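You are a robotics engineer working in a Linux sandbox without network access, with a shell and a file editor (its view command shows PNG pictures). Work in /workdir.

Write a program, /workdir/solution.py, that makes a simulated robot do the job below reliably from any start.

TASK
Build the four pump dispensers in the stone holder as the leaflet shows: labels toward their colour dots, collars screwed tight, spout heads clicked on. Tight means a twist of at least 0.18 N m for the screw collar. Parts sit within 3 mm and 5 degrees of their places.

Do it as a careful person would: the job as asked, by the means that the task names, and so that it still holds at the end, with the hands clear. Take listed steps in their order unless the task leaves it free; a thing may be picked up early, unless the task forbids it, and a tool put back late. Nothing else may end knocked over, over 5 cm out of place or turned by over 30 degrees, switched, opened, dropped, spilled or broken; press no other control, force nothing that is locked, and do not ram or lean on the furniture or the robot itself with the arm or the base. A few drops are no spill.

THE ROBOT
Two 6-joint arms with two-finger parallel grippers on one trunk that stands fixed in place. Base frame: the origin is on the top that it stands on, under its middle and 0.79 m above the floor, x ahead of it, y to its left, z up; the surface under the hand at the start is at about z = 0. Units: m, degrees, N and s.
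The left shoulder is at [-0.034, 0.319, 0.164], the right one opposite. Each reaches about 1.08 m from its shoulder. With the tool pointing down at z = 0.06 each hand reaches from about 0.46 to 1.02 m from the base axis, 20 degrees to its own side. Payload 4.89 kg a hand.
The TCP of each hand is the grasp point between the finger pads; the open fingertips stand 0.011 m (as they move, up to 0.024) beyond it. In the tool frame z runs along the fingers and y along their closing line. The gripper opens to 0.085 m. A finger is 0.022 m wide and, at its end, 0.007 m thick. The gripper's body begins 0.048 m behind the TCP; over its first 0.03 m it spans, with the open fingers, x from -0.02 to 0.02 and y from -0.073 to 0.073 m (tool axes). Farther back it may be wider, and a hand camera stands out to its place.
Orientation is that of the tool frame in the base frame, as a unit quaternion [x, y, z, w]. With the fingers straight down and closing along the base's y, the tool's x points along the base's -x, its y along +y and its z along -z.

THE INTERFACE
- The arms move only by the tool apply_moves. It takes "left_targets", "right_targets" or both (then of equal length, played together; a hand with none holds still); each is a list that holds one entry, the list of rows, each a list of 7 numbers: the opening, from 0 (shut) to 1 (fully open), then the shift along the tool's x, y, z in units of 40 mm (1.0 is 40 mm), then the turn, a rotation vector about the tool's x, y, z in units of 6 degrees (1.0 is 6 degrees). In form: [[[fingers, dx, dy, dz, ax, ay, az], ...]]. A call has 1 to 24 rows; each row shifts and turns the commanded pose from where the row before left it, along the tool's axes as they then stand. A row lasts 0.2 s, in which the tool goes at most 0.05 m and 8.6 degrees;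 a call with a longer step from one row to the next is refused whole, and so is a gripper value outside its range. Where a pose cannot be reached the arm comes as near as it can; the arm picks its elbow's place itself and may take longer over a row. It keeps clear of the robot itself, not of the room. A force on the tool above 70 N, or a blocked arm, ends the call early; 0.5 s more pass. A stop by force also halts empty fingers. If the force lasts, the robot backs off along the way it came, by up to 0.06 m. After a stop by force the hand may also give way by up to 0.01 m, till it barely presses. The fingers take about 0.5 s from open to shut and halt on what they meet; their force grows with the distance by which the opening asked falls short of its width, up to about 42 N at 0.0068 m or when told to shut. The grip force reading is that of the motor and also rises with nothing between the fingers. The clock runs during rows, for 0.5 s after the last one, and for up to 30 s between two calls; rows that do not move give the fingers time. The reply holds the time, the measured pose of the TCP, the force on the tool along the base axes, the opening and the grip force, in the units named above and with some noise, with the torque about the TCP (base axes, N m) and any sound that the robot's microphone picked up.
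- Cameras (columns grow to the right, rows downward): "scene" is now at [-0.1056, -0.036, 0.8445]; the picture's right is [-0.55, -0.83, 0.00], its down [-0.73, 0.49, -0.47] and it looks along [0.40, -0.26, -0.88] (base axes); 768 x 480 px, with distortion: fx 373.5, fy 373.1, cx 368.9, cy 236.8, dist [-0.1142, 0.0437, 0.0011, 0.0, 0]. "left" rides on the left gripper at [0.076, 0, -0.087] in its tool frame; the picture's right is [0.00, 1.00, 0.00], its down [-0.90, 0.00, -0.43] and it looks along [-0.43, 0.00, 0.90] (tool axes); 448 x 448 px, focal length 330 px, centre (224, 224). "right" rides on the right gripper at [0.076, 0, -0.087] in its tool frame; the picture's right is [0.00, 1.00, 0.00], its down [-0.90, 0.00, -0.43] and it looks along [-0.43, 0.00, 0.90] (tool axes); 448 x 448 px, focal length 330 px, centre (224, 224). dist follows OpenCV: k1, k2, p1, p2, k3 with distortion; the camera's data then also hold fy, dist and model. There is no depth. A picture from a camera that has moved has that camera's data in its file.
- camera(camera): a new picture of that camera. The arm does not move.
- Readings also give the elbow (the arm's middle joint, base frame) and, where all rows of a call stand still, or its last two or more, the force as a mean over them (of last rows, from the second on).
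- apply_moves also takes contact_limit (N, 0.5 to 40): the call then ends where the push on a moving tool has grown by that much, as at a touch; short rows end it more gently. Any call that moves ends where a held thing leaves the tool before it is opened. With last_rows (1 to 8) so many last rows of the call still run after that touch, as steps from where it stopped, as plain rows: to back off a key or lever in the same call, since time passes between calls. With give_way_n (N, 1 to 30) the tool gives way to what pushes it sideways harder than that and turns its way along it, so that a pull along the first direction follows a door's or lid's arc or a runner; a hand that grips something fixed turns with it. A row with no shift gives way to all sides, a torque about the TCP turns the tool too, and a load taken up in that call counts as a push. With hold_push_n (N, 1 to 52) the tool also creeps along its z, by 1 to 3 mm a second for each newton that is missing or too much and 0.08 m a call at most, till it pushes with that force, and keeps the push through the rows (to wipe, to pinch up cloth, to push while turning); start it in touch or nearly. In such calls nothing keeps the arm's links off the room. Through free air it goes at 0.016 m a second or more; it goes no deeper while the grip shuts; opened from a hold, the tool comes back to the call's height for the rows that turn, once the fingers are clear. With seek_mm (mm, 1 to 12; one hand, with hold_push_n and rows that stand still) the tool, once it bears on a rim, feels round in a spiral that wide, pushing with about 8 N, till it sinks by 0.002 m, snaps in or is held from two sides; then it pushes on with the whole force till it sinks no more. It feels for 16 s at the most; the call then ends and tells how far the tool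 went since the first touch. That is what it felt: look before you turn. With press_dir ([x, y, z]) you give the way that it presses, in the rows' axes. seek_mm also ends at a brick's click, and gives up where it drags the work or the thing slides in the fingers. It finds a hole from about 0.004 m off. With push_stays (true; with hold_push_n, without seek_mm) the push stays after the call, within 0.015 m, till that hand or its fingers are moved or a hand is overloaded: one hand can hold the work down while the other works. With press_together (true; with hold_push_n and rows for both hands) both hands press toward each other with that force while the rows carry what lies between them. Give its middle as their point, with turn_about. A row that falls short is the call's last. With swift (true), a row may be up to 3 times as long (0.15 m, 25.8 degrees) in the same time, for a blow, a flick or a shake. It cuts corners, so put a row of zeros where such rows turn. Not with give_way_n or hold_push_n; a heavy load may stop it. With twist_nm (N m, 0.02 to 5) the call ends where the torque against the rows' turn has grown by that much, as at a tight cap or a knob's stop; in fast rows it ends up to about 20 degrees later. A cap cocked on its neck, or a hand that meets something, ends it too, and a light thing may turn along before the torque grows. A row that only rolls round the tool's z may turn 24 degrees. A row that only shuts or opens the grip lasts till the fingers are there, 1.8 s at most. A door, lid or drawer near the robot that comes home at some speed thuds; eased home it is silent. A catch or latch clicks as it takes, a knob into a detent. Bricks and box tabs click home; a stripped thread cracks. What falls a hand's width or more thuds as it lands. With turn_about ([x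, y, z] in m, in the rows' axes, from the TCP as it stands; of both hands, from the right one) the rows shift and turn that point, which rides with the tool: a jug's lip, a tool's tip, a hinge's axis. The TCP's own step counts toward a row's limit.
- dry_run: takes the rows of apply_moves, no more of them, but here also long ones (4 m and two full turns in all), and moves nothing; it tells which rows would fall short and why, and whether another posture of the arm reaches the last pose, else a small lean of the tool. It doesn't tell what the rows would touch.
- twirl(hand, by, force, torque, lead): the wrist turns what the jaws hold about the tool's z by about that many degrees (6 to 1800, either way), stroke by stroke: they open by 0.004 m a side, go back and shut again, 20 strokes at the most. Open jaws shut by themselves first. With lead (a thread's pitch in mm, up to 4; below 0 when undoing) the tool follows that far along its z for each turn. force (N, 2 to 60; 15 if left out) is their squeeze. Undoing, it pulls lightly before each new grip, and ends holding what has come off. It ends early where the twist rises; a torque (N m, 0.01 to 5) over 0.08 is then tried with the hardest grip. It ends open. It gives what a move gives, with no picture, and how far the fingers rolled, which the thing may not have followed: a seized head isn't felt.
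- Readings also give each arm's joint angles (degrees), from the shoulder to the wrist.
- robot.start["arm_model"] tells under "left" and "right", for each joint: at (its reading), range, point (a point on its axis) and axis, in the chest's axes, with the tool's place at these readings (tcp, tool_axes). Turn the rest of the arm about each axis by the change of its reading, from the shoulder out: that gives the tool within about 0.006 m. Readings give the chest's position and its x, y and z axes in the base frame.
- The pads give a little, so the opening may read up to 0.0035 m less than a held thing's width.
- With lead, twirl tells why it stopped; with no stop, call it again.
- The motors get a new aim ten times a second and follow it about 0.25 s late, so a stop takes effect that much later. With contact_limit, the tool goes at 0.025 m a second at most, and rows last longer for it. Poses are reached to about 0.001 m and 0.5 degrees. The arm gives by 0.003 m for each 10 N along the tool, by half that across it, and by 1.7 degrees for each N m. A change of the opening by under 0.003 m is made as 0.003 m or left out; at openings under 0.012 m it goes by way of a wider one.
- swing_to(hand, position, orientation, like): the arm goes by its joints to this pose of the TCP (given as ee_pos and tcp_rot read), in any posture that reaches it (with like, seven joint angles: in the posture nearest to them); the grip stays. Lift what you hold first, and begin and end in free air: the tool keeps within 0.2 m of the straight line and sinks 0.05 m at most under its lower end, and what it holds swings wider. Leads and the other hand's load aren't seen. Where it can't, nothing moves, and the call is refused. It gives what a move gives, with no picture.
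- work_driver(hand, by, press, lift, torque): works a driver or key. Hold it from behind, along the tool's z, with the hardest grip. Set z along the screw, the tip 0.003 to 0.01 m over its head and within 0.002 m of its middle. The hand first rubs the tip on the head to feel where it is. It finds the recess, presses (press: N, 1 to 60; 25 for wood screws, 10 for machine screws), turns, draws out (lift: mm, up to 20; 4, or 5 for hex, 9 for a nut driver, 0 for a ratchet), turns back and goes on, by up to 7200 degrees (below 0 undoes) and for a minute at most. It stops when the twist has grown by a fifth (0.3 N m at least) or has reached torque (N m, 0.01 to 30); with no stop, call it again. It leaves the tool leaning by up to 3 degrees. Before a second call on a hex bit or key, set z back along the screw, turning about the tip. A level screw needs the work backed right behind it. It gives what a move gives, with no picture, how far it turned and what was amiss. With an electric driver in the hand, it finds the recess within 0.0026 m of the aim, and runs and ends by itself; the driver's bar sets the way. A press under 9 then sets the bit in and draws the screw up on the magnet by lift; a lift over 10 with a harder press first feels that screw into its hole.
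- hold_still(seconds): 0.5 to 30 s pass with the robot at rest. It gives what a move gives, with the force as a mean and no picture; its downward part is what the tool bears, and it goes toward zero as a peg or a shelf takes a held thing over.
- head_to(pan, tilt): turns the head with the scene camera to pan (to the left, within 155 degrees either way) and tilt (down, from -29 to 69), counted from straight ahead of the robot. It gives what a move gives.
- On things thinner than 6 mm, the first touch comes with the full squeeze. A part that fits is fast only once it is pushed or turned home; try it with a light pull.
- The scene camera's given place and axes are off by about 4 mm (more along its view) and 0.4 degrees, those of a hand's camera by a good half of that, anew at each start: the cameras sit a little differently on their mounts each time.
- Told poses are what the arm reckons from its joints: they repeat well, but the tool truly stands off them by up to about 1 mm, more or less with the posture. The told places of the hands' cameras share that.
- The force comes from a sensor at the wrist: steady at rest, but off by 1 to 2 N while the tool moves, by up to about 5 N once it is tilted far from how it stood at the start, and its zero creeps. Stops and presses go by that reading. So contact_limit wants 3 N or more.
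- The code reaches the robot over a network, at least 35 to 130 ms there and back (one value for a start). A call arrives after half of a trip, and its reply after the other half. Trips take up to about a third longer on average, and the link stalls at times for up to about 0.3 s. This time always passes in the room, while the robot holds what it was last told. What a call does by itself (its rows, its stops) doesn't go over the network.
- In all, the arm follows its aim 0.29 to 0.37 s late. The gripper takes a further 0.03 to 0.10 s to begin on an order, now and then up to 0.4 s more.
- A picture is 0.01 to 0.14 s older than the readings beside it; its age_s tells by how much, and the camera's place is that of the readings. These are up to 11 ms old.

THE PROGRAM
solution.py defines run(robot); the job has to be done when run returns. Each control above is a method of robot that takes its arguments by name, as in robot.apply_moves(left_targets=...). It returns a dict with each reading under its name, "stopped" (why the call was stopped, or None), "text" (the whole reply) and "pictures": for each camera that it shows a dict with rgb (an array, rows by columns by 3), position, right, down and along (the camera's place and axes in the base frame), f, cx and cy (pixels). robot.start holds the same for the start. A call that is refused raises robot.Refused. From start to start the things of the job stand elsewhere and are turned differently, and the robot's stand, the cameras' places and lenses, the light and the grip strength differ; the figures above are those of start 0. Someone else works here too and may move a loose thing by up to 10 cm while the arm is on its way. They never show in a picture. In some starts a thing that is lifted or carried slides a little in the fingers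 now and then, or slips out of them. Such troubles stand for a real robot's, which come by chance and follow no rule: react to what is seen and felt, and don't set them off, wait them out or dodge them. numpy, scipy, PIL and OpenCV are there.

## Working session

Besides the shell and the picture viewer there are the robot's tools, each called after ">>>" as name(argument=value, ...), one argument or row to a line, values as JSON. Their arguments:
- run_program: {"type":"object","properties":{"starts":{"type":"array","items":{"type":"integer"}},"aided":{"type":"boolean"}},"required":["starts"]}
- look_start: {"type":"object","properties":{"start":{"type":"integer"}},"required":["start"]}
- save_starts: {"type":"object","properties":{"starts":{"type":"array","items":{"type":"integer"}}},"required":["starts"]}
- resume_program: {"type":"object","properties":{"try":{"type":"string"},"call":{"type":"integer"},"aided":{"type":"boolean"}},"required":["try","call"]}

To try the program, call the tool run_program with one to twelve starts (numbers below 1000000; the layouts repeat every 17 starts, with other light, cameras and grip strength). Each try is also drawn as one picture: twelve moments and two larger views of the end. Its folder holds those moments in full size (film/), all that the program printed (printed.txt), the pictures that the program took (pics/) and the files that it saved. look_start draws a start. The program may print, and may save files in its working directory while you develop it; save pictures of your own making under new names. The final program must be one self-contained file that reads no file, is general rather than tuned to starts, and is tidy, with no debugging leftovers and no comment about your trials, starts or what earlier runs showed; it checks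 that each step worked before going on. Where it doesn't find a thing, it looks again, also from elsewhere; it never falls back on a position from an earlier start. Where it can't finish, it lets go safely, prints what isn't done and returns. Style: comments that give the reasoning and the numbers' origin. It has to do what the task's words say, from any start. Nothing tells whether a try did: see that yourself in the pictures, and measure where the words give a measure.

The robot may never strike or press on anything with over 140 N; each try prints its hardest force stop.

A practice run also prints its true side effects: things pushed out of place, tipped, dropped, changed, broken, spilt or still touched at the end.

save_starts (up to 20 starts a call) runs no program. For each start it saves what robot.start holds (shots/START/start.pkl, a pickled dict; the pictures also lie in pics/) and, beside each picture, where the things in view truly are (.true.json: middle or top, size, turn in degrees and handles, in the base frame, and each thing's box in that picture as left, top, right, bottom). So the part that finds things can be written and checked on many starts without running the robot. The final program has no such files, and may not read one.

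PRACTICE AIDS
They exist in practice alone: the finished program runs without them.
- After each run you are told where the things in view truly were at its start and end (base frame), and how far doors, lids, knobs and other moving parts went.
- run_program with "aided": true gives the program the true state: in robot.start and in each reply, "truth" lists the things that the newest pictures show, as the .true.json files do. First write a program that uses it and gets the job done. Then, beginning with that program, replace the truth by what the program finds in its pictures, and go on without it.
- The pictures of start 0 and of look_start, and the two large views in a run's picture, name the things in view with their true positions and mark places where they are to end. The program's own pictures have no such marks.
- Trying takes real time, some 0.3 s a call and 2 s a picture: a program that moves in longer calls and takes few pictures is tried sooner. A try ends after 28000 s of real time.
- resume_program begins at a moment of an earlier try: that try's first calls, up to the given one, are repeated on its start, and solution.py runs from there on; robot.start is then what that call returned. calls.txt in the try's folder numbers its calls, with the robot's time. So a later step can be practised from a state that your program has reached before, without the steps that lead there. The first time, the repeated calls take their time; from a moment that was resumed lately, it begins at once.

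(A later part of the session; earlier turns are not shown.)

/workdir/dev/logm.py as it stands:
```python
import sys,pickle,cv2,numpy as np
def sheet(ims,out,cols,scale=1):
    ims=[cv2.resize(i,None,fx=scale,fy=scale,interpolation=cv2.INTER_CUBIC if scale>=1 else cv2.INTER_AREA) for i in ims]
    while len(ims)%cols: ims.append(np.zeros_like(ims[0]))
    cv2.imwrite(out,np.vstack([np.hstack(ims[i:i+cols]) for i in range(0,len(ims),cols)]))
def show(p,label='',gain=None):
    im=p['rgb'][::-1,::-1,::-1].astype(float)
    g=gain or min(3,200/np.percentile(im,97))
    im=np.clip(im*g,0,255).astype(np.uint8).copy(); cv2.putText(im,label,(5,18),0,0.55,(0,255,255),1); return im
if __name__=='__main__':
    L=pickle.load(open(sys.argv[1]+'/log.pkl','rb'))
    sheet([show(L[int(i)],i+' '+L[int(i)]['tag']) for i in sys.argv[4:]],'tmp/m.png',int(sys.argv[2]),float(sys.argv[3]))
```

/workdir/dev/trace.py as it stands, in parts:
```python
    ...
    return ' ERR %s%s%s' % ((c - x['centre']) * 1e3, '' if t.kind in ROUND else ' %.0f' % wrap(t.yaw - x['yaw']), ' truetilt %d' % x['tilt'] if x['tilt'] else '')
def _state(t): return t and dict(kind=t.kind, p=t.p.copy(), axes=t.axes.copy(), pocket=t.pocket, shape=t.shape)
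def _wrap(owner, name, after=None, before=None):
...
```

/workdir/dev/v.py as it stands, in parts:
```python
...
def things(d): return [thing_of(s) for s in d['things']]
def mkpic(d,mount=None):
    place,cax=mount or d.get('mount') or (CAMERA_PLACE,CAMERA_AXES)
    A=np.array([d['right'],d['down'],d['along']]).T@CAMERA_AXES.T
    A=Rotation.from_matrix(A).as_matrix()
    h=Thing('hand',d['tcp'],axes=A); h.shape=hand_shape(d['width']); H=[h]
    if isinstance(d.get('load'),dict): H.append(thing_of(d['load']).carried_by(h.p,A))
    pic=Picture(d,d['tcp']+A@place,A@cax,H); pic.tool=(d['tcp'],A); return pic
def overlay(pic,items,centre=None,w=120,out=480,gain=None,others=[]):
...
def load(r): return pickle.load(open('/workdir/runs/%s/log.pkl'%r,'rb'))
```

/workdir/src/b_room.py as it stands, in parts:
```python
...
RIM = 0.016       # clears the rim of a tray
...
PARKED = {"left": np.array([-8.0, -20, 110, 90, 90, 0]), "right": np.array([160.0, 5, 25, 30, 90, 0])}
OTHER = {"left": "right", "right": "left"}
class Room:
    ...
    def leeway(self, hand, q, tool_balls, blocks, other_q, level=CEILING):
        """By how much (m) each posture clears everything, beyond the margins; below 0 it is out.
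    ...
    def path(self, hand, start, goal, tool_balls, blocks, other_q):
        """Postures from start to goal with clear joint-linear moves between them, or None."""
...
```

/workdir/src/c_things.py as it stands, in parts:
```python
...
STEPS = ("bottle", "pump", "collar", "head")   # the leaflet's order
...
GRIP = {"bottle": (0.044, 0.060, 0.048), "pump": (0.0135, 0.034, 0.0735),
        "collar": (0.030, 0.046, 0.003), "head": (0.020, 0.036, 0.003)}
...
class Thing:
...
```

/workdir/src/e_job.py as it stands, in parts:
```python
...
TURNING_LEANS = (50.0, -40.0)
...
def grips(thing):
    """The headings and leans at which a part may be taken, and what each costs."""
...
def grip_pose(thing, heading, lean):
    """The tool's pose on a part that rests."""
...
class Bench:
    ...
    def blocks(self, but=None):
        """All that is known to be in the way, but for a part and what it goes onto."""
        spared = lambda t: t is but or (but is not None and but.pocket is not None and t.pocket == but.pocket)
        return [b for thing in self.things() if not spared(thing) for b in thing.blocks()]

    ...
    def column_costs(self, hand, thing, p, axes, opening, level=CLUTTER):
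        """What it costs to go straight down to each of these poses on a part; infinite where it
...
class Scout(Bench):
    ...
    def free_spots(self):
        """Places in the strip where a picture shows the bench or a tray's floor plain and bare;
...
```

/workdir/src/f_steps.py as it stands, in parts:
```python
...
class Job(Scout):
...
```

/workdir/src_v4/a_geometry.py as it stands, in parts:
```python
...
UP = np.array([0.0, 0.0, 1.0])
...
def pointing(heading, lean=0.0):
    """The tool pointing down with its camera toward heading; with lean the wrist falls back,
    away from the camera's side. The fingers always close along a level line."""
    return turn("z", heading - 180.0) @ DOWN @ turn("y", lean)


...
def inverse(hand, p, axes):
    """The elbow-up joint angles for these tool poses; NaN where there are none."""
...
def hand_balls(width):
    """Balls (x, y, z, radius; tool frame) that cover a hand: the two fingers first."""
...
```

```bash
cd /workdir; export OMP_NUM_THREADS=1 OPENBLAS_NUM_THREADS=1; sed -i "s/pocket=t.pocket, shape=t.shape)/pocket=t.pocket, shape=t.shape, fallen=t.fallen)/" dev/trace.py; cat > dev/pj.py <<'E'
import sys,re; sys.path.insert(0,'/workdir/dev')
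from v import *
import v
class FakeRobot:
    start=pickle.load(open('/workdir/shots/12/start.pkl','rb'))
v.Camera=lambda arm: None
def job_at(r,call):
    """the job as it stood at the last picture up to this call"""
    L=load(r); i=max(k for k,d in enumerate(L) if d['call']<=call); d=L[i]; job=Job(FakeRobot); T=things(d)
    for t,s in zip(T,d['things']): t.fallen=s.get('fallen',t.axes[2,2]<0.999)
    job.holder=[t for t in T if t.kind=='holder'][0]; job.rack=([t for t in T if t.kind=='rack']+[None])[0]
    job.loose=[t for t in T if t.kind in STEPS and t.pocket is None]
    for t in T:
        if t.pocket is not None: job.built[t.pocket][t.kind]=t
    job.tight=['collar' in b for b in job.built]
    for h in job.arms: job.arms[h].q=PARKED[h].copy()
    job.hand=d['hand']; job.arms[job.hand].q=d['q']
    T0=things([x for x in L if x['tag']=='pick'][0]); across=[t.p[1] for t in T0 if t.kind in ("bottle","pump","holder")]; job.strip=min(across),max(across)+0.02
    pic=mkpic(d); job.look_at=lambda *a,**k: pic; job.pic=pic; job.L=L; job.i=i
    return job
def desc(t): return '%s %s dir%.0f tilt%.0f'%(t.kind,np.rint(t.middle*1e3).astype(int).tolist(),t.direction,np.degrees(np.arccos(np.clip(t.axes[2,2],-1,1))))
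E
cat > tmp/t_plan.py <<'E'
import sys; sys.path.insert(0,'/workdir/dev')
from pj import *
ims=[]
for r,call,kind in [('029_start15',110,'collar'),('029_start15',251,'bottle'),('029_start1',155,'head'),('029_start1',183,'bottle'),('029_start1',213,'collar'),('029_start1',239,'head'),('026_start11',281,'head')]:
    j=job_at(r,call)
    for t in [t for t in j.loose if t.fallen and t.kind==kind]:
        print(r,call,desc(t),'strip',np.round(j.strip,2))
        h,l,c=grips(t)
        for hand in j.arms:
            cc=j.column_costs(hand,t,*grip_pose(t,h,l),GRIP[kind][1]); ok=np.isfinite(cc)
            print('   ',hand,'pick options',ok.sum(),sorted(set(np.rint(h[ok]%360).astype(int).tolist()))[:12])
        n=[]
        for spot in j.free_spots()[:8]:
            hs=np.arange(0,360,15.); there=Thing(kind,spot); row=[]
            for hand in j.arms:
                tot=0
                for lean in TURNING_LEANS:
                    low=pointing(hs,lean); tot=tot+j.column_costs(hand,there,spot+0.015*UP-0.018*low[...,2],low,GRIP[kind][1],RIM)
                row.append(int(np.isfinite(tot).sum()))
            n.append(((spot[:2]*1e3).astype(int).tolist(),row))
        print('    turning headings',n)
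    ims.append(overlay(j.pic,[(t,(0,255,0)) for t in j.loose if t.fallen],out=448))
sheet(ims,'tmp/m.png',4)
E
python3 tmp/t_plan.py
```

```text
029_start15 110 collar [328, -383, 18] dir-15 tilt88 strip [-0.49  0.08]
    left pick options 11 [75, 165, 255, 345]
    right pick options 10 [75, 165, 255]
    turning headings [([294, -284], [0, 0]), ([384, -284], [0, 0]), ([339, -284], [0, 0]), ([160, -254], [0, 0]), ([264, 60], [0, 0]), ([399, -329], [0, 0]), ([414, -254], [0, 0]), ([204, -29], [0, 0])]
029_start15 251 bottle [420, 47, 28] dir-90 tilt90 strip [-0.49  0.08]
    left pick options 0 []
    right pick options 0 []
    turning headings [([294, -284], [0, 0]), ([369, -299], [0, 0]), ([339, -269], [0, 0]), ([264, -14], [0, 0]), ([264, 60], [0, 0]), ([160, -254], [0, 0]), ([324, -314], [0, 0]), ([414, -254], [0, 0])]
029_start1 155 head [281, -90, 6] dir-92 tilt90 strip [-0.49  0.08]
    left pick options 12 [88, 178, 268, 358]
    right pick options 12 [88, 178, 268, 358]
    turning headings [([399, -132], [0, 0]), ([204, -12], [0, 0]), ([354, -132], [0, 0]), ([324, -162], [0, 0]), ([249, -12], [0, 0]), ([204, 32], [0, 0]), ([160, -342], [0, 0])]
029_start1 183 bottle [352, -171, 33] dir82 tilt76 strip [-0.49  0.08]
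    left pick options 12 [82, 262]
    right pick options 12 [82, 262]
    turning headings [([219, -12], [0, 0]), ([160, -342], [0, 0]), ([264, -27], [0, 0]), ([204, 32], [0, 0]), ([204, -342], [0, 0])]
029_start1 213 collar [400, -384, 9] dir0 tilt179 strip [-0.49  0.08]
    left pick options 87 [0, 10, 20, 30, 40, 50, 60, 70, 80, 90, 100, 110]
    right pick options 116 [0, 10, 20, 30, 40, 50, 60, 70, 80, 90, 100, 110]
    turning headings [([219, -12], [0, 0]), ([175, -357], [0, 0]), ([204, 32], [0, 0]), ([264, -27], [0, 0])]
029_start1 239 head [281, -90, 6] dir-92 tilt90 strip [-0.49  0.08]
    left pick options 12 [88, 178, 268, 358]
    right pick options 12 [88, 178, 268, 358]
    turning headings [([219, -12], [0, 0]), ([175, -357], [0, 0]), ([264, -27], [0, 0])]
029_start1 239 head [198, 91, 19] dir-103 tilt14 strip [-0.49  0.08]
    left pick options 18 [77, 167, 257, 347]
    right pick options 16 [77, 167, 257, 347]
    turning headings [([219, -12], [0, 0]), ([175, -357], [0, 0]), ([264, -27], [0, 0])]
026_start11 281 head [199, -141, 11] dir44 tilt174 strip [-0.49  0.09]
    left pick options 0 []
    right pick options 0 []
    turning headings [([160, -268], [0, 0]), ([414, -238], [0, 0]), ([414, -193], [0, 0]), ([189, -238], [0, 0]), ([160, -313], [0, 0]), ([399, -343], [0, 0]), ([414, -148], [0, 0])]
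```

View /workdir/tmp/m.png

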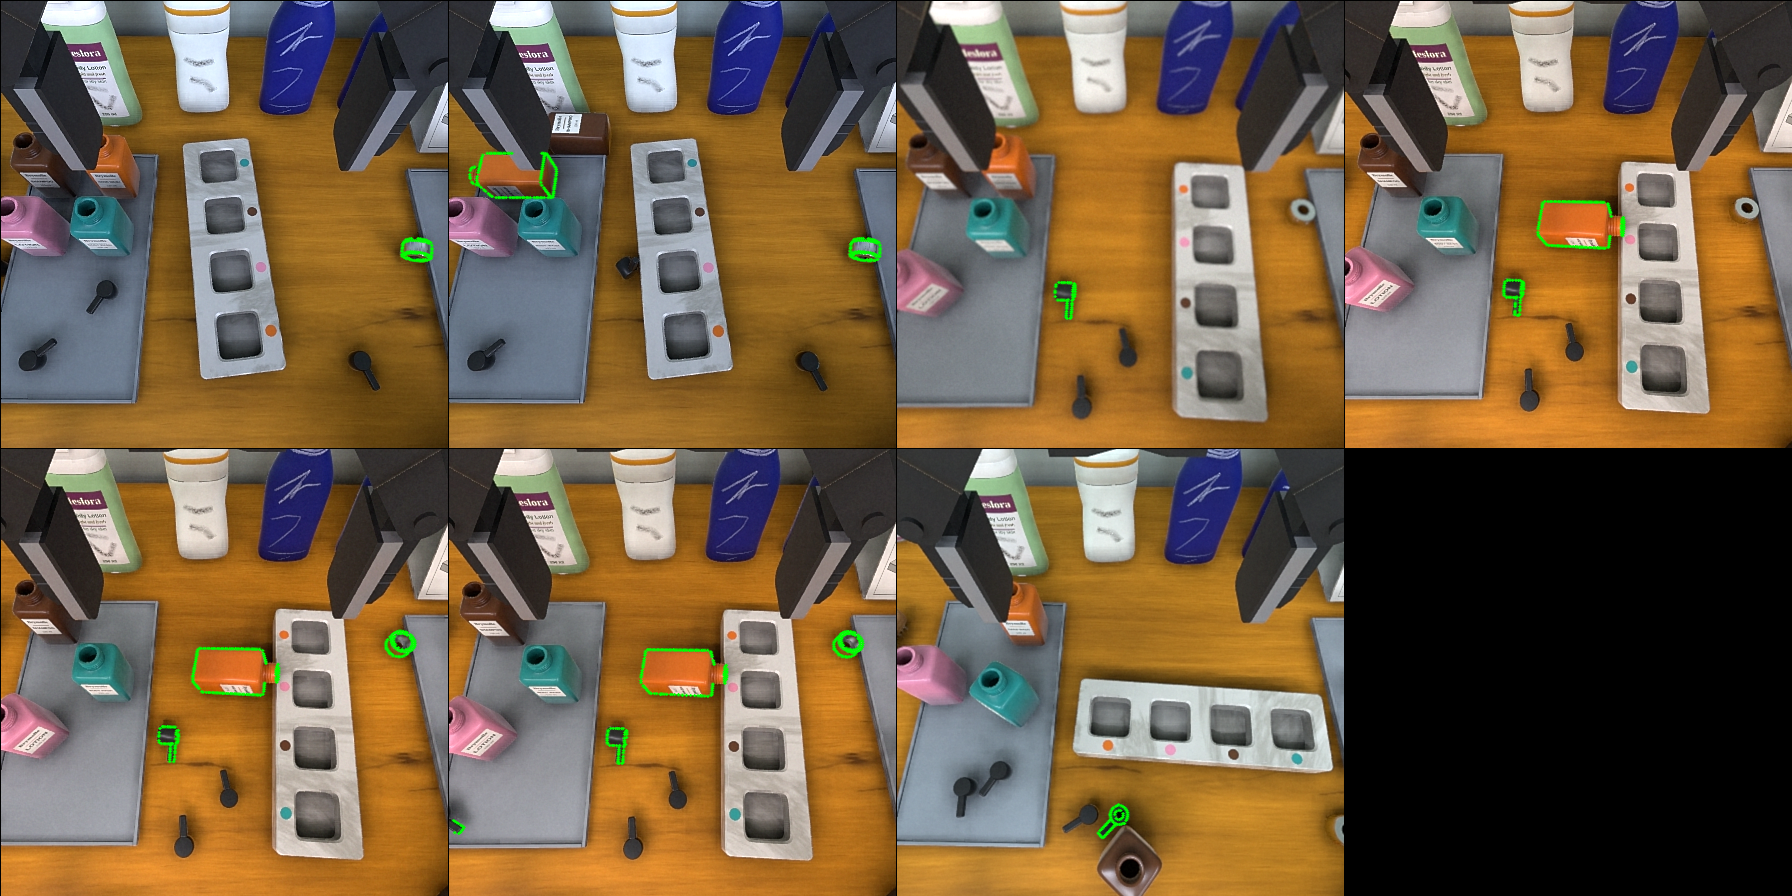

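```bash
cd /workdir; export OMP_NUM_THREADS=1 OPENBLAS_NUM_THREADS=1; cat > tmp/t_turn.py <<'E'
import sys; sys.path.insert(0,'/workdir/dev')
from pj import *
j=job_at('029_start1',155); hs=np.arange(0,360,15.)
def feas(hand,spot,lean,blocks,level=RIM,rises=(0,0.035)):
    low=pointing(hs,lean); p=spot+0.018*UP-0.018*low[...,2]
    q=inverse(hand,p[:,None]+np.array(rises)[:,None]*UP,low[:,None])
    return j.room.leeway(hand,q,hand_balls(0.03),blocks,PARKED[OTHER[hand]],level).min(-1)>0
s=lambda m:''.join('#' if x else '.' for x in m)
for spot in [(0.16,-0.117),(0.204,-0.012),(0.354,-0.132),(0.399,-0.132),(0.3,-0.3),(0.3,0.1)]:
    spot=np.append(spot,0)
    for hand in j.arms:
        print(spot[:2],hand.ljust(5),'empty',s(feas(hand,spot,50,[])),s(feas(hand,spot,-40,[])),' things',s(feas(hand,spot,50,j.blocks())),s(feas(hand,spot,-40,j.blocks())), ' 42/-33',s(feas(hand,spot,42,j.blocks())),s(feas(hand,spot,-33,j.blocks())))
E
python3 tmp/t_turn.py
```

```text
[ 0.16 -0.12] left  empty ..##....############.... ########.......####..###  things ..##.......####......... ####...........#.......#  42/-33 ...#.......#####........ ####...........#.......#
[ 0.16 -0.12] right empty #........##########..... ##...###....#........###  things #..........####......... ##..........#..........#  42/-33 #..........#####........ ###.........#..........#
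[ 0.2  -0.01] left  empty ....###############..#.. ###########.....####..##  things ....######...........#.. ........###.....####....  42/-33 ....#######..........#.. ........###.....####..#.
[ 0.2  -0.01] right empty ..##...############..... ###..####.....###.######  things ..##...###.............. ........#.....###.####..  42/-33 ..###..####.........#... ........#.....#########.
[ 0.35 -0.13] left  empty ########.........####.## ....################....  things ###..................... ...........###..........  42/-33 #########..............# ........#.##########....
[ 0.35 -0.13] right empty ##....##.........####### ....##########....###...  things ##.....................# ...........###..........  42/-33 ##....###..............# ........#.#####.######..
[ 0.4  -0.13] left  empty #######...........###.## .....###############....  things ###..................... ..........####..........  42/-33 ########...............# ..........##########....
[ 0.4  -0.13] right empty ##...##...........###### .....###############....  things ##.....................# ..........####..........  42/-33 ########...............# ..........##########....
[ 0.3 -0.3] left  empty ................####.#.. ...########.............  things ........................ ........................  42/-33 ........................ ........................
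[ 0.3 -0.3] right empty .......###.....######... ..#######..........####.  things ........................ ........................  42/-33 ........................ ........................
[0.3 0.1] left  empty ##########.....###.....# ..#####....##########...  things ...............###...... ..#####.................  42/-33 ...............###...... .######.................
[0.3 0.1] right empty ..#..#####.....#####.... ..#..####..#..#########.  things ...............#####.... ..#..###................  42/-33 ...............#.###.... .##..###................
```

```bash
cd /workdir; ls; wc -l src/*; cat dev/mk.sh; ls runs | tail -20
```

```text
__pycache__
dev
pics
runs
shots
solution.py
src
src_v1
src_v2
src_v3
src_v4
start0
tmp
   156 src/a_geometry.py
   239 src/b_room.py
   204 src/c_things.py
   423 src/d_eyes.py
   455 src/e_job.py
   431 src/f_steps.py
  1908 total
#!/bin/bash
# mk.sh [extra files]: builds solution.py from src plus the given development files
cd /workdir; cat src/[a-f]_*.py "$@" > solution.py; python3 -m py_compile solution.py && echo built
021_start0
021_start13
022_start13
023_start3
024_start14
024_start16
024_start2
024_start5
024_start7
024_start9
025_start2
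025_start4
025_start6
025_start8
026_start10
026_start11
027_start10
028_start10
029_start1
029_start15
```

```bash
cd /workdir; cat src/a_geometry.py src/b_room.py
```

```text
import copy
import functools

import numpy as np
import cv2
from scipy.ndimage import maximum_filter, minimum_filter
from scipy.optimize import linear_sum_assignment
from scipy.spatial.transform import Rotation

UP = np.array([0.0, 0.0, 1.0])


class Trouble(Exception):
    """A step did not work out as it should."""


class Missing(Trouble):
    """A part is no longer where it was thought to be."""

    def __init__(self, thing, text):
        super().__init__(text)
        self.thing = thing


def turn(axis, degrees):
    """Rotation matrices about "x", "y" or "z", one for each of the angles."""
    i, j = {"x": (1, 2), "y": (2, 0), "z": (0, 1)}[axis]
    angle = np.radians(degrees)
    m = np.zeros(np.shape(angle) + (3, 3))
    m[..., 3 - i - j, 3 - i - j] = 1
    m[..., i, i] = m[..., j, j] = np.cos(angle)
    m[..., j, i] = np.sin(angle)
    m[..., i, j] = -m[..., j, i]
    return m


def wrap(degrees, period=360):
    return (degrees + period / 2) % period - period / 2


def bearing(v):
    return np.degrees(np.arctan2(v[..., 1], v[..., 0]))


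def unit(v):
    return v / np.maximum(np.linalg.norm(v, axis=-1, keepdims=True), 1e-12)


def transposed(m):
    return np.swapaxes(m, -1, -2)


def apply(m, v):
    return (m @ np.asarray(v, float)[..., None])[..., 0]


def grid(*axes):
    """All combinations of the given values, as one flat array for each axis."""
    return [a.ravel() for a in np.meshgrid(*axes, indexing="ij")]


# ---------------------------------------------------------------------------------------------
# The arms. Lengths and joint ranges are those of robot.start["arm_model"]. The left arm is the
# mirror image of the right one. Joints: base, shoulder, elbow and three of the wrist (degrees).
# ---------------------------------------------------------------------------------------------
SHOULDER = np.array([0.06, -0.42, 0.164])   # where the right arm's first two axes cross
UPPER_ARM, FOREARM, WRIST, TOOL = 0.425, 0.392, 0.100, 0.242
UPPER_SIDE, FORE_SIDE, WRIST_SIDE = 0.138, 0.007, 0.134   # offsets from the arm's plane
# The joint ranges, less a few degrees. The elbow and the second wrist joint also stay off their
# straight positions, where small steps of the tool would ask for large ones of the joints.
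JOINT_MIN = np.array([-166, -92, 12, -60, 25, -171])
JOINT_MAX = np.array([166, 108, 160, 268, 155, 171])
DOWN = np.diag([-1.0, 1.0, -1.0])
MIRROR = {"right": np.eye(3), "left": np.diag([1.0, -1.0, 1.0])}


def pointing(heading, lean=0.0):
    """The tool pointing down with its camera toward heading; with lean the wrist falls back,
    away from the camera's side. The fingers always close along a level line."""
    return turn("z", heading - 180.0) @ DOWN @ turn("y", lean)


def forward(hand, q):
    """The corners of the arm from the shoulder to the TCP, and the tool's axes."""
    q = np.asarray(q, float)
    side = np.array([0.0, 1.0, 0.0])
    pitch = turn("y", q[..., 1] + q[..., 2] - q[..., 3])
    axes = pitch @ turn("x", 90 - q[..., 4]) @ DOWN @ turn("z", q[..., 5])
    elbow = UPPER_ARM * turn("y", q[..., 1])[..., 2]
    wrist = elbow + FOREARM * turn("y", q[..., 1] + q[..., 2])[..., 2]
    centre = wrist + WRIST_SIDE * side + WRIST * pitch[..., 0]
    corners = np.stack([0 * elbow, 0 * elbow + UPPER_SIDE * side, elbow + UPPER_SIDE * side,
                        elbow + FORE_SIDE * side, wrist + FORE_SIDE * side,
                        wrist + WRIST_SIDE * side, centre, centre + TOOL * axes[..., 2]], -2)
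    base, m = turn("z", q[..., 0]), MIRROR[hand]
    return (corners @ transposed(base) + SHOULDER) @ m, m @ base @ axes @ m


def inverse(hand, p, axes):
    """The elbow-up joint angles for these tool poses; NaN where there are none."""
    m = MIRROR[hand]
    p, axes = np.asarray(p, float) @ m, m @ axes @ m
    centre = p - TOOL * axes[..., 2] - SHOULDER
    with np.errstate(invalid="ignore", divide="ignore"):
        q0 = bearing(centre) - np.degrees(np.arcsin(WRIST_SIDE / np.hypot(centre[..., 0], centre[..., 1])))
        back = turn("z", -q0)
        centre, axes = apply(back, centre), back @ axes
        roll = np.degrees(np.arcsin(axes[..., 1, 2]))
        pitch = np.degrees(np.arctan2(-axes[..., 0, 2], -axes[..., 2, 2]))
        q5 = bearing((transposed(turn("y", pitch) @ turn("x", roll) @ DOWN) @ axes)[..., 0])
        wrist = centre - WRIST * turn("y", pitch)[..., 0]
        bend = np.arccos((wrist[..., 0] ** 2 + wrist[..., 2] ** 2 - UPPER_ARM ** 2 - FOREARM ** 2)
                         / (2 * UPPER_ARM * FOREARM))
    q1 = np.degrees(np.arctan2(wrist[..., 0], wrist[..., 2])
                    - np.arctan2(FOREARM * np.sin(bend), UPPER_ARM + FOREARM * np.cos(bend)))
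    q2 = np.degrees(bend)
    return np.stack([wrap(q0), q1, q2, wrap(q1 + q2 - pitch - 104) + 104, 90 - roll, q5], -1)


def fingertip(width):
    """How far the fingertips stand beyond the TCP: they swing on 60 mm links, from the given
    0.011 m when open to 0.024 m when nearly shut."""
    return np.sqrt(0.060 ** 2 - (width / 2 - 0.005) ** 2) - 0.0358


def hand_balls(width):
    """Balls (x, y, z, radius; tool frame) that cover a hand: the two fingers first."""
    tip, half = fingertip(width), width / 2
    finger = [(x, half + 0.004, tip - 0.004, 0.004) for x in (-0.007, 0, 0.007)]
    finger += [(x, half + 0.006, tip - 0.015, 0.006) for x in (-0.005, 0.005)]
    finger += [(0, half + 0.010, tip - 0.030, 0.011), (0, half + 0.016, tip - 0.048, 0.017)]
    knuckle = [(0, 0.042 + half / 3, -0.066, 0.020), (0, 0.022, -0.070, 0.022)]
    mirrored = lambda balls: balls + [(x, -y, z, r) for x, y, z, r in balls]
    body = [(0, 0, -0.100, 0.040), (0, 0, -0.135, 0.040), (-0.040, 0, -0.095, 0.026),
            (0.050, 0, -0.110, 0.015), (0.082, 0, -0.100, 0.024)]   # the last: bracket and camera
    return np.array(mirrored(finger) + mirrored(knuckle) + body)


FINGER_BALLS = 14
# Balls along the links: from corner, to corner, radius, places between the two corners.
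LINKS = [(0, 1, 0.062, (0.5, 0.96)),                        # shoulder housing
         (1, 2, 0.063, (-0.047,)),                          # its heel, 0.02 m past the axis
         (1, 2, 0.055, np.linspace(0.1, 0.9, 8)),           # upper arm
         (2, 3, 0.064, (0, 0.5, 1)),                        # elbow
         (3, 4, 0.045, np.linspace(0.12, 0.9, 9)),          # forearm
         (4, 5, 0.048, (0, 0.5, 1)), (5, 6, 0.048, (-0.2, 0.5, 1)), (6, 7, 0.045, (-0.1, 0.17, 0.33))]
LINK_OF_BALL = np.array([k for k, link in enumerate(LINKS) for _ in link[3]])
LINK_RADII = np.array([LINKS[k][2] for k in LINK_OF_BALL])
LINK_WEIGHTS = np.array([(1 - t) * np.eye(8)[a] + t * np.eye(8)[b] for a, b, _, ts in LINKS for t in ts])


def robot_balls(hand, q, tool_balls):
    """Centres (for each posture) and radii of the balls that cover an arm and its hand."""
    corners, axes = forward(hand, q)
    at_tool = corners[..., 7:, :] + tool_balls[:, :3] @ transposed(axes)
    return np.concatenate([LINK_WEIGHTS @ corners, at_tool], -2), np.append(LINK_RADII, tool_balls[:, 3])


# ---------------------------------------------------------------------------------------------
# The room, as far as the arms must keep off it, and paths through it.
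# ---------------------------------------------------------------------------------------------
def block(middle, half_x, half_y, top, yaw=0.0, corner=0.0, bottom=-1.0):
    """An upright prism with rounded corners."""
    return (middle[0], middle[1], np.cos(np.radians(yaw)), np.sin(np.radians(yaw)),
            half_x, half_y, corner, bottom, top)


def post(middle, radius, top, bottom=-1.0):
    return block(middle, radius, radius, top, corner=radius, bottom=bottom)


def distances(points, blocks):
    """Signed distance from each point to the nearest of the blocks."""
    if not len(blocks):
        return np.ones(points.shape[:-1])
    x, y, c, s, half_x, half_y, corner, bottom, top = np.array(blocks, np.float32).T[..., None]
    outside = lambda a, b: (np.sqrt(np.maximum(a, 0) ** 2 + np.maximum(b, 0) ** 2)
                            + np.minimum(np.maximum(a, b), 0))
    nearest = []
    # In batches that fit the processor's cache.
    for px, py, z in np.array_split(points.reshape(-1, 3).T.astype(np.float32, "C"), points.size * len(blocks) // 60000 + 1, 1):
        dx, dy = px - x, py - y
        a, b = abs(c * dx + s * dy) - half_x + corner, abs(c * dy - s * dx) - half_y + corner
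        nearest.append(outside(outside(a, b) - corner, np.maximum(bottom - z, z - top)).min(0))
    return np.concatenate(nearest).reshape(points.shape[:-1])


def gaps(centres, radii, other_centres, other_radii):
    """The narrowest gap between two sets of balls."""
    squares = ((centres ** 2).sum(-1)[..., None] + (other_centres ** 2).sum(-1)[..., None, :]
               - 2 * centres @ transposed(other_centres))
    return (np.sqrt(np.maximum(squares, 0)) - radii[:, None] - other_radii).min((-1, -2))


# The far side of the bench holds the leaflet, which leans back from x = 0.47 m, and other
# people's bottles, up to 0.27 m high; the wall comes at 0.69 m. All of it is taken as one stair.
BACKDROP = [block((x + 1, 0), 1, 3, top) for x, top in
            ((0.475, 0.06), (0.505, 0.21), (0.550, 0.285), (0.660, 2.0))]
RIM = 0.016       # clears the rim of a tray
CLUTTER = 0.055   # trays, the rack, a brush, a pack of wipes: only fingers go lower than this
CEILING = 0.115   # no loose part is higher, wherever somebody may have put it since we looked
# Out of the other arm's way: the left arm over its own side, the right one upright and turned back.
PARKED = {"left": np.array([-8.0, -20, 110, 90, 90, 0]), "right": np.array([160.0, 5, 25, 30, 90, 0])}
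OTHER = {"left": "right", "right": "left"}


class Room:
    def __init__(self, scene_camera):
        # The robot refuses to come nearer than about 0.1 m to the axis of a base.
        self.bases = {hand: [post(SHOULDER @ m, 0.100, 0.12), post(SHOULDER @ m, 0.088, 0.245)]
                      for hand, m in MIRROR.items()}
        self.fixed = BACKDROP + [post((0, 0), 0.055, 0.17)]
        for t in np.linspace(0, 1, 6):   # the mast, up to the scene camera
            p = (1 - t) * np.array([-0.02, 0, 0.22]) + t * scene_camera
            self.fixed.append(post(p, 0.05 + 0.02 * t, p[2] + 0.08, p[2] - 0.08))
        self.random = np.random.default_rng(0)

    def leeway(self, hand, q, tool_balls, blocks, other_q, level=CEILING):
        """By how much (m) each posture clears everything, beyond the margins; below 0 it is out.
        All stays above the level; in close work, under the ceiling, the fingers may go lower."""
        shape, q, close = np.shape(q)[:-1], np.reshape(q, (-1, 6)), level < CEILING
        with np.errstate(invalid="ignore"):
            valid = np.all((q >= JOINT_MIN) & (q <= JOINT_MAX), -1)
        result, q = np.full(len(q), -1.0), q[valid]
        centres, radii = robot_balls(hand, q, tool_balls)
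        link = np.append(LINK_OF_BALL, np.full(len(tool_balls), len(LINKS)))
        finger = np.isin(np.arange(len(link)), len(LINK_OF_BALL) + np.arange(FINGER_BALLS))
        shoulder, upper, fore, wrist, tool = link < 2, link < 3, link == 4, link > 4, link == len(LINKS)
        margin = np.where(shoulder, 0.003, np.where(finger, 0.0015, 0.006) if close else 0.012)
        reaching = finger & close
        floor = np.where(shoulder | reaching, -1, level)
        other = robot_balls(OTHER[hand], other_q, hand_balls(0.085))
        # With the wrist over the base's own offset circle, the base would have to whip round.
        corners = forward(hand, q)[0]
        off_axis = np.linalg.norm((corners[:, 6] - corners[:, 0])[:, :2], axis=-1)
        result[valid] = np.min([
            (distances(centres, blocks) - radii - margin).min(-1),
            (distances(centres[:, ~reaching], self.fixed + self.bases[OTHER[hand]]) - radii[~reaching] - 0.003).min(-1),
            (distances(centres[:, wrist], self.bases[hand]) - radii[wrist] - 0.003).min(-1),
            (centres[..., 2] - radii - floor).min(-1),
            gaps(centres, radii, *other) - 0.025,
            gaps(centres[:, wrist], radii[wrist], centres[:, upper], radii[upper]) - 0.022,
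            gaps(centres[:, tool], radii[tool], centres[:, fore], radii[fore]) - 0.010,
            off_axis - 0.160], 0)
        return result.reshape(shape)

    def path(self, hand, start, goal, tool_balls, blocks, other_q):
        """Postures from start to goal with clear joint-linear moves between them, or None."""
        leeway = lambda q: self.leeway(hand, q, tool_balls, blocks, other_q)
        # An arm that stands a little too near something may still leave.
        allowed = max(min(leeway(start), 0) - 0.002, -0.05)
        length = lambda a, b: np.abs((b - a) * [0.8, 0.8, 0.5, 0.3, 0.3, 0.1]).sum(-1)

        def clear(a, b):
            way = np.linspace(a, b, int(length(a, b) / 1.2) + 2)   # steps of about 0.02 m
            need = allowed * np.clip(1 - length(start, way) / 15, 0, 1) - 0.002
            return all((leeway(way[part]) >= need[part]).all() for part in (np.s_[::5], np.s_[:]))

        if clear(start, goal):
            return [start, goal]
        # The shoulder housing turns with the base: what stands in its way bars every path.
        housing = robot_balls(hand, np.linspace(start, goal, 60), tool_balls)[0][:, LINK_OF_BALL.searchsorted(1) - 1]
        if (distances(housing, blocks) < LINK_RADII[0]).any():
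            return None
        # Try random stops on the way, the least roundabout first, and stops with the arm drawn in.
        vias = start + self.random.uniform(-0.1, 1.1, (300, 1)) * (goal - start)
        change = self.random.normal(0, 1, (300, 3)) * [12, 25, 35] * self.random.uniform(0.2, 1, (300, 1))
        vias[:, :3] += change
        vias[:, 3] += change[:, 1] + change[:, 2]   # keeps the tool's lean
        vias[:, 5] = start[5] + self.random.uniform(0, 1, 300) * (goal[5] - start[5])
        vias = vias[leeway(vias) > 0.005]
        vias = list(vias[np.argsort(length(start, vias) + length(vias, goal))])
        drawn_in = [np.array([q[0], -24, 54, 30, 90, 0]) for q in (start, goal)]
        from_start, to_goal = [], []
        for batch in (vias[:12], drawn_in, vias[12:60]):
            pairs = []
            for via in batch:
                first, last = clear(start, via), clear(via, goal)
                if first and last:
                    return [start, via, goal]
                pairs += [(via, b) for b in to_goal if first] + [(a, via) for a in from_start if last]
                from_start += [via] * first
                to_goal += [via] * last
            pairs.sort(key=lambda w: length(start, w[0]) + length(*w) + length(w[1], goal))
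            for a, b in pairs[:40]:
                if clear(a, b):
                    return [start, a, b, goal]
        return None


class Arm:
    """One arm: its readings and its simple moves."""
    FULL = 0.085   # the gripper's widest opening

    def __init__(self, robot, hand):
        self.robot, self.hand = robot, hand
        self.opening = self.FULL   # as last asked
        self.load = None           # the thing in the fingers, in the tool's frame
        self.read(robot.start)

    def read(self, reply):
        reading = lambda name: np.array(reply[f"{self.hand}_{name}"], float)
        self.p, self.axes = reading("ee_pos"), Rotation.from_quat(reading("tcp_rot")).as_matrix()
        self.q = np.delete(reading("joint angles"), 2)   # the third of the seven is a dummy
        self.width, self.force, self.torque = float(reading("gripper_width")), reading("wrist_force"), reading("moment")
        self.reply = reply
        return reply

    def rows(self, points, axes, opening=None):
        """Rows that lead from the measured pose through these poses."""
        points, axes = np.vstack([self.p, points]), np.concatenate([[self.axes], axes])
        back = transposed(axes[:-1])
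        shifts = apply(back, np.diff(points, axis=0)) / 0.04
        turns = Rotation.from_matrix(back @ axes[1:]).as_rotvec(degrees=True) / 6
        fingers = np.full(len(shifts), (self.opening if opening is None else opening) / self.FULL)
        return np.column_stack([fingers, shifts, turns]).tolist()

    def still(self, count=1, opening=None):
        return [[(self.opening if opening is None else opening) / self.FULL] + [0.0] * 6] * count

    def play(self, rows, **options):
        self.opening = rows[-1][0] * self.FULL
        return self.read(self.robot.apply_moves(**{f"{self.hand}_targets": [rows]}, **options))

    def grip(self, opening):
        self.play(self.still(1, opening))
        return self.width

    def stopped(self):
        """Whether the last move was cut short; if the load has left the fingers, says so instead."""
        stop = bool(self.reply["stopped"])
        # Fingers that have begun to close may yet have it by a thinner part; a pump's stem is 8 mm.
        if self.load and self.width < GRIP[self.load.kind][0] - 0.003 and self.grip(0) < 0.004:
            lost, self.load = self.load.carried_by(self.p, self.axes), None
            raise Missing(lost, f"a {lost.kind} slipped out of the fingers")
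        return stop

    def rows_to(self, p, axes, step, opening=None):
        swing = Rotation.from_matrix(self.axes.T @ axes).as_rotvec()
        count = int(max(np.linalg.norm(p - self.p) / step, np.degrees(np.linalg.norm(swing)) / 7.5)) + 1
        t = np.arange(1, count + 1)[:, None] / count
        return self.rows(self.p + t * (p - self.p), self.axes @ Rotation.from_rotvec(t * swing).as_matrix(), opening)

    def move(self, rows):
        """Plays rows through free air, where nothing should stop them."""
        self.play(rows)
        if self.stopped():
            raise Trouble(f"the {self.hand} arm was stopped: {self.reply['stopped']}")

    def line(self, p, axes=None, step=0.035, opening=None):
        """Goes straight to a pose; the last row lets the arm, which lags, come to rest."""
        rows = self.rows_to(p, self.axes if axes is None else axes, step, opening) + self.still(1, opening)
        for i in range(0, len(rows), 24):
            self.move(rows[i:i + 24])

    def feel(self, p, axes, force, opening=None):
        """Goes slowly toward a pose; tells whether it met this force on the way."""
        step = max(0.005, np.linalg.norm(p - self.p) / 22)
        self.play(self.rows_to(p, axes, step, opening) + self.still(1, opening), contact_limit=force)
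        return self.stopped()

    def approach(self, p, axes, opening=None):
        """Goes down among things to a pose, ready to stop at a touch, and takes out what error is left."""
        if self.feel(p, axes, 8, opening):
            raise Trouble(f"the {self.hand} hand met something on its way down")
        if np.linalg.norm(self.p - p) > 0.003:
            raise Trouble(f"the {self.hand} arm does not get where it should")
        if np.linalg.norm(self.p - p) > 0.0004:
            self.line(p, axes)

    def seek(self, force):
        """Bearing on a rim, feels round for the hole and pushes down into it."""
        self.play(self.still(2), hold_push_n=force, seek_mm=3, press_dir=(-UP @ self.axes).tolist())
        self.stopped()

    def follow(self, path, opening=None):
        """Follows joint-linear moves by rows of at most 0.04 m and 7.5 degrees."""
        way = np.concatenate([np.linspace(a, b, 100) for a, b in zip(path, path[1:])])
        corners, axes = forward(self.hand, way)
        shift = np.linalg.norm(np.diff(corners[:, 7], axis=0), axis=-1)
        swing = np.degrees(Rotation.from_matrix(transposed(axes[:-1]) @ axes[1:]).magnitude())
        done = np.append(0, np.cumsum(np.maximum(shift / 0.04, swing / 7.5) + 1e-6))
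        marks = np.append(np.linspace(0, done[-1], int(done[-1]) + 2)[1:], done[-1])   # the last twice: to rest
        corners, axes = forward(self.hand, np.column_stack([np.interp(marks, done, q) for q in way.T]))
        for i in range(0, len(marks), 24):
            self.move(self.rows(corners[i:i + 24, 7], axes[i:i + 24], opening))

    def twirl(self, **options):
        self.read(self.robot.twirl(hand=self.hand, **options))
        self.opening = self.width

    def swing(self, q):
        corners, axes = forward(self.hand, q)
        self.read(self.robot.swing_to(hand=self.hand, position=corners[7].tolist(), like=np.insert(q, 2, 0).tolist(),
                                      orientation=Rotation.from_matrix(axes).as_quat().tolist()))
```

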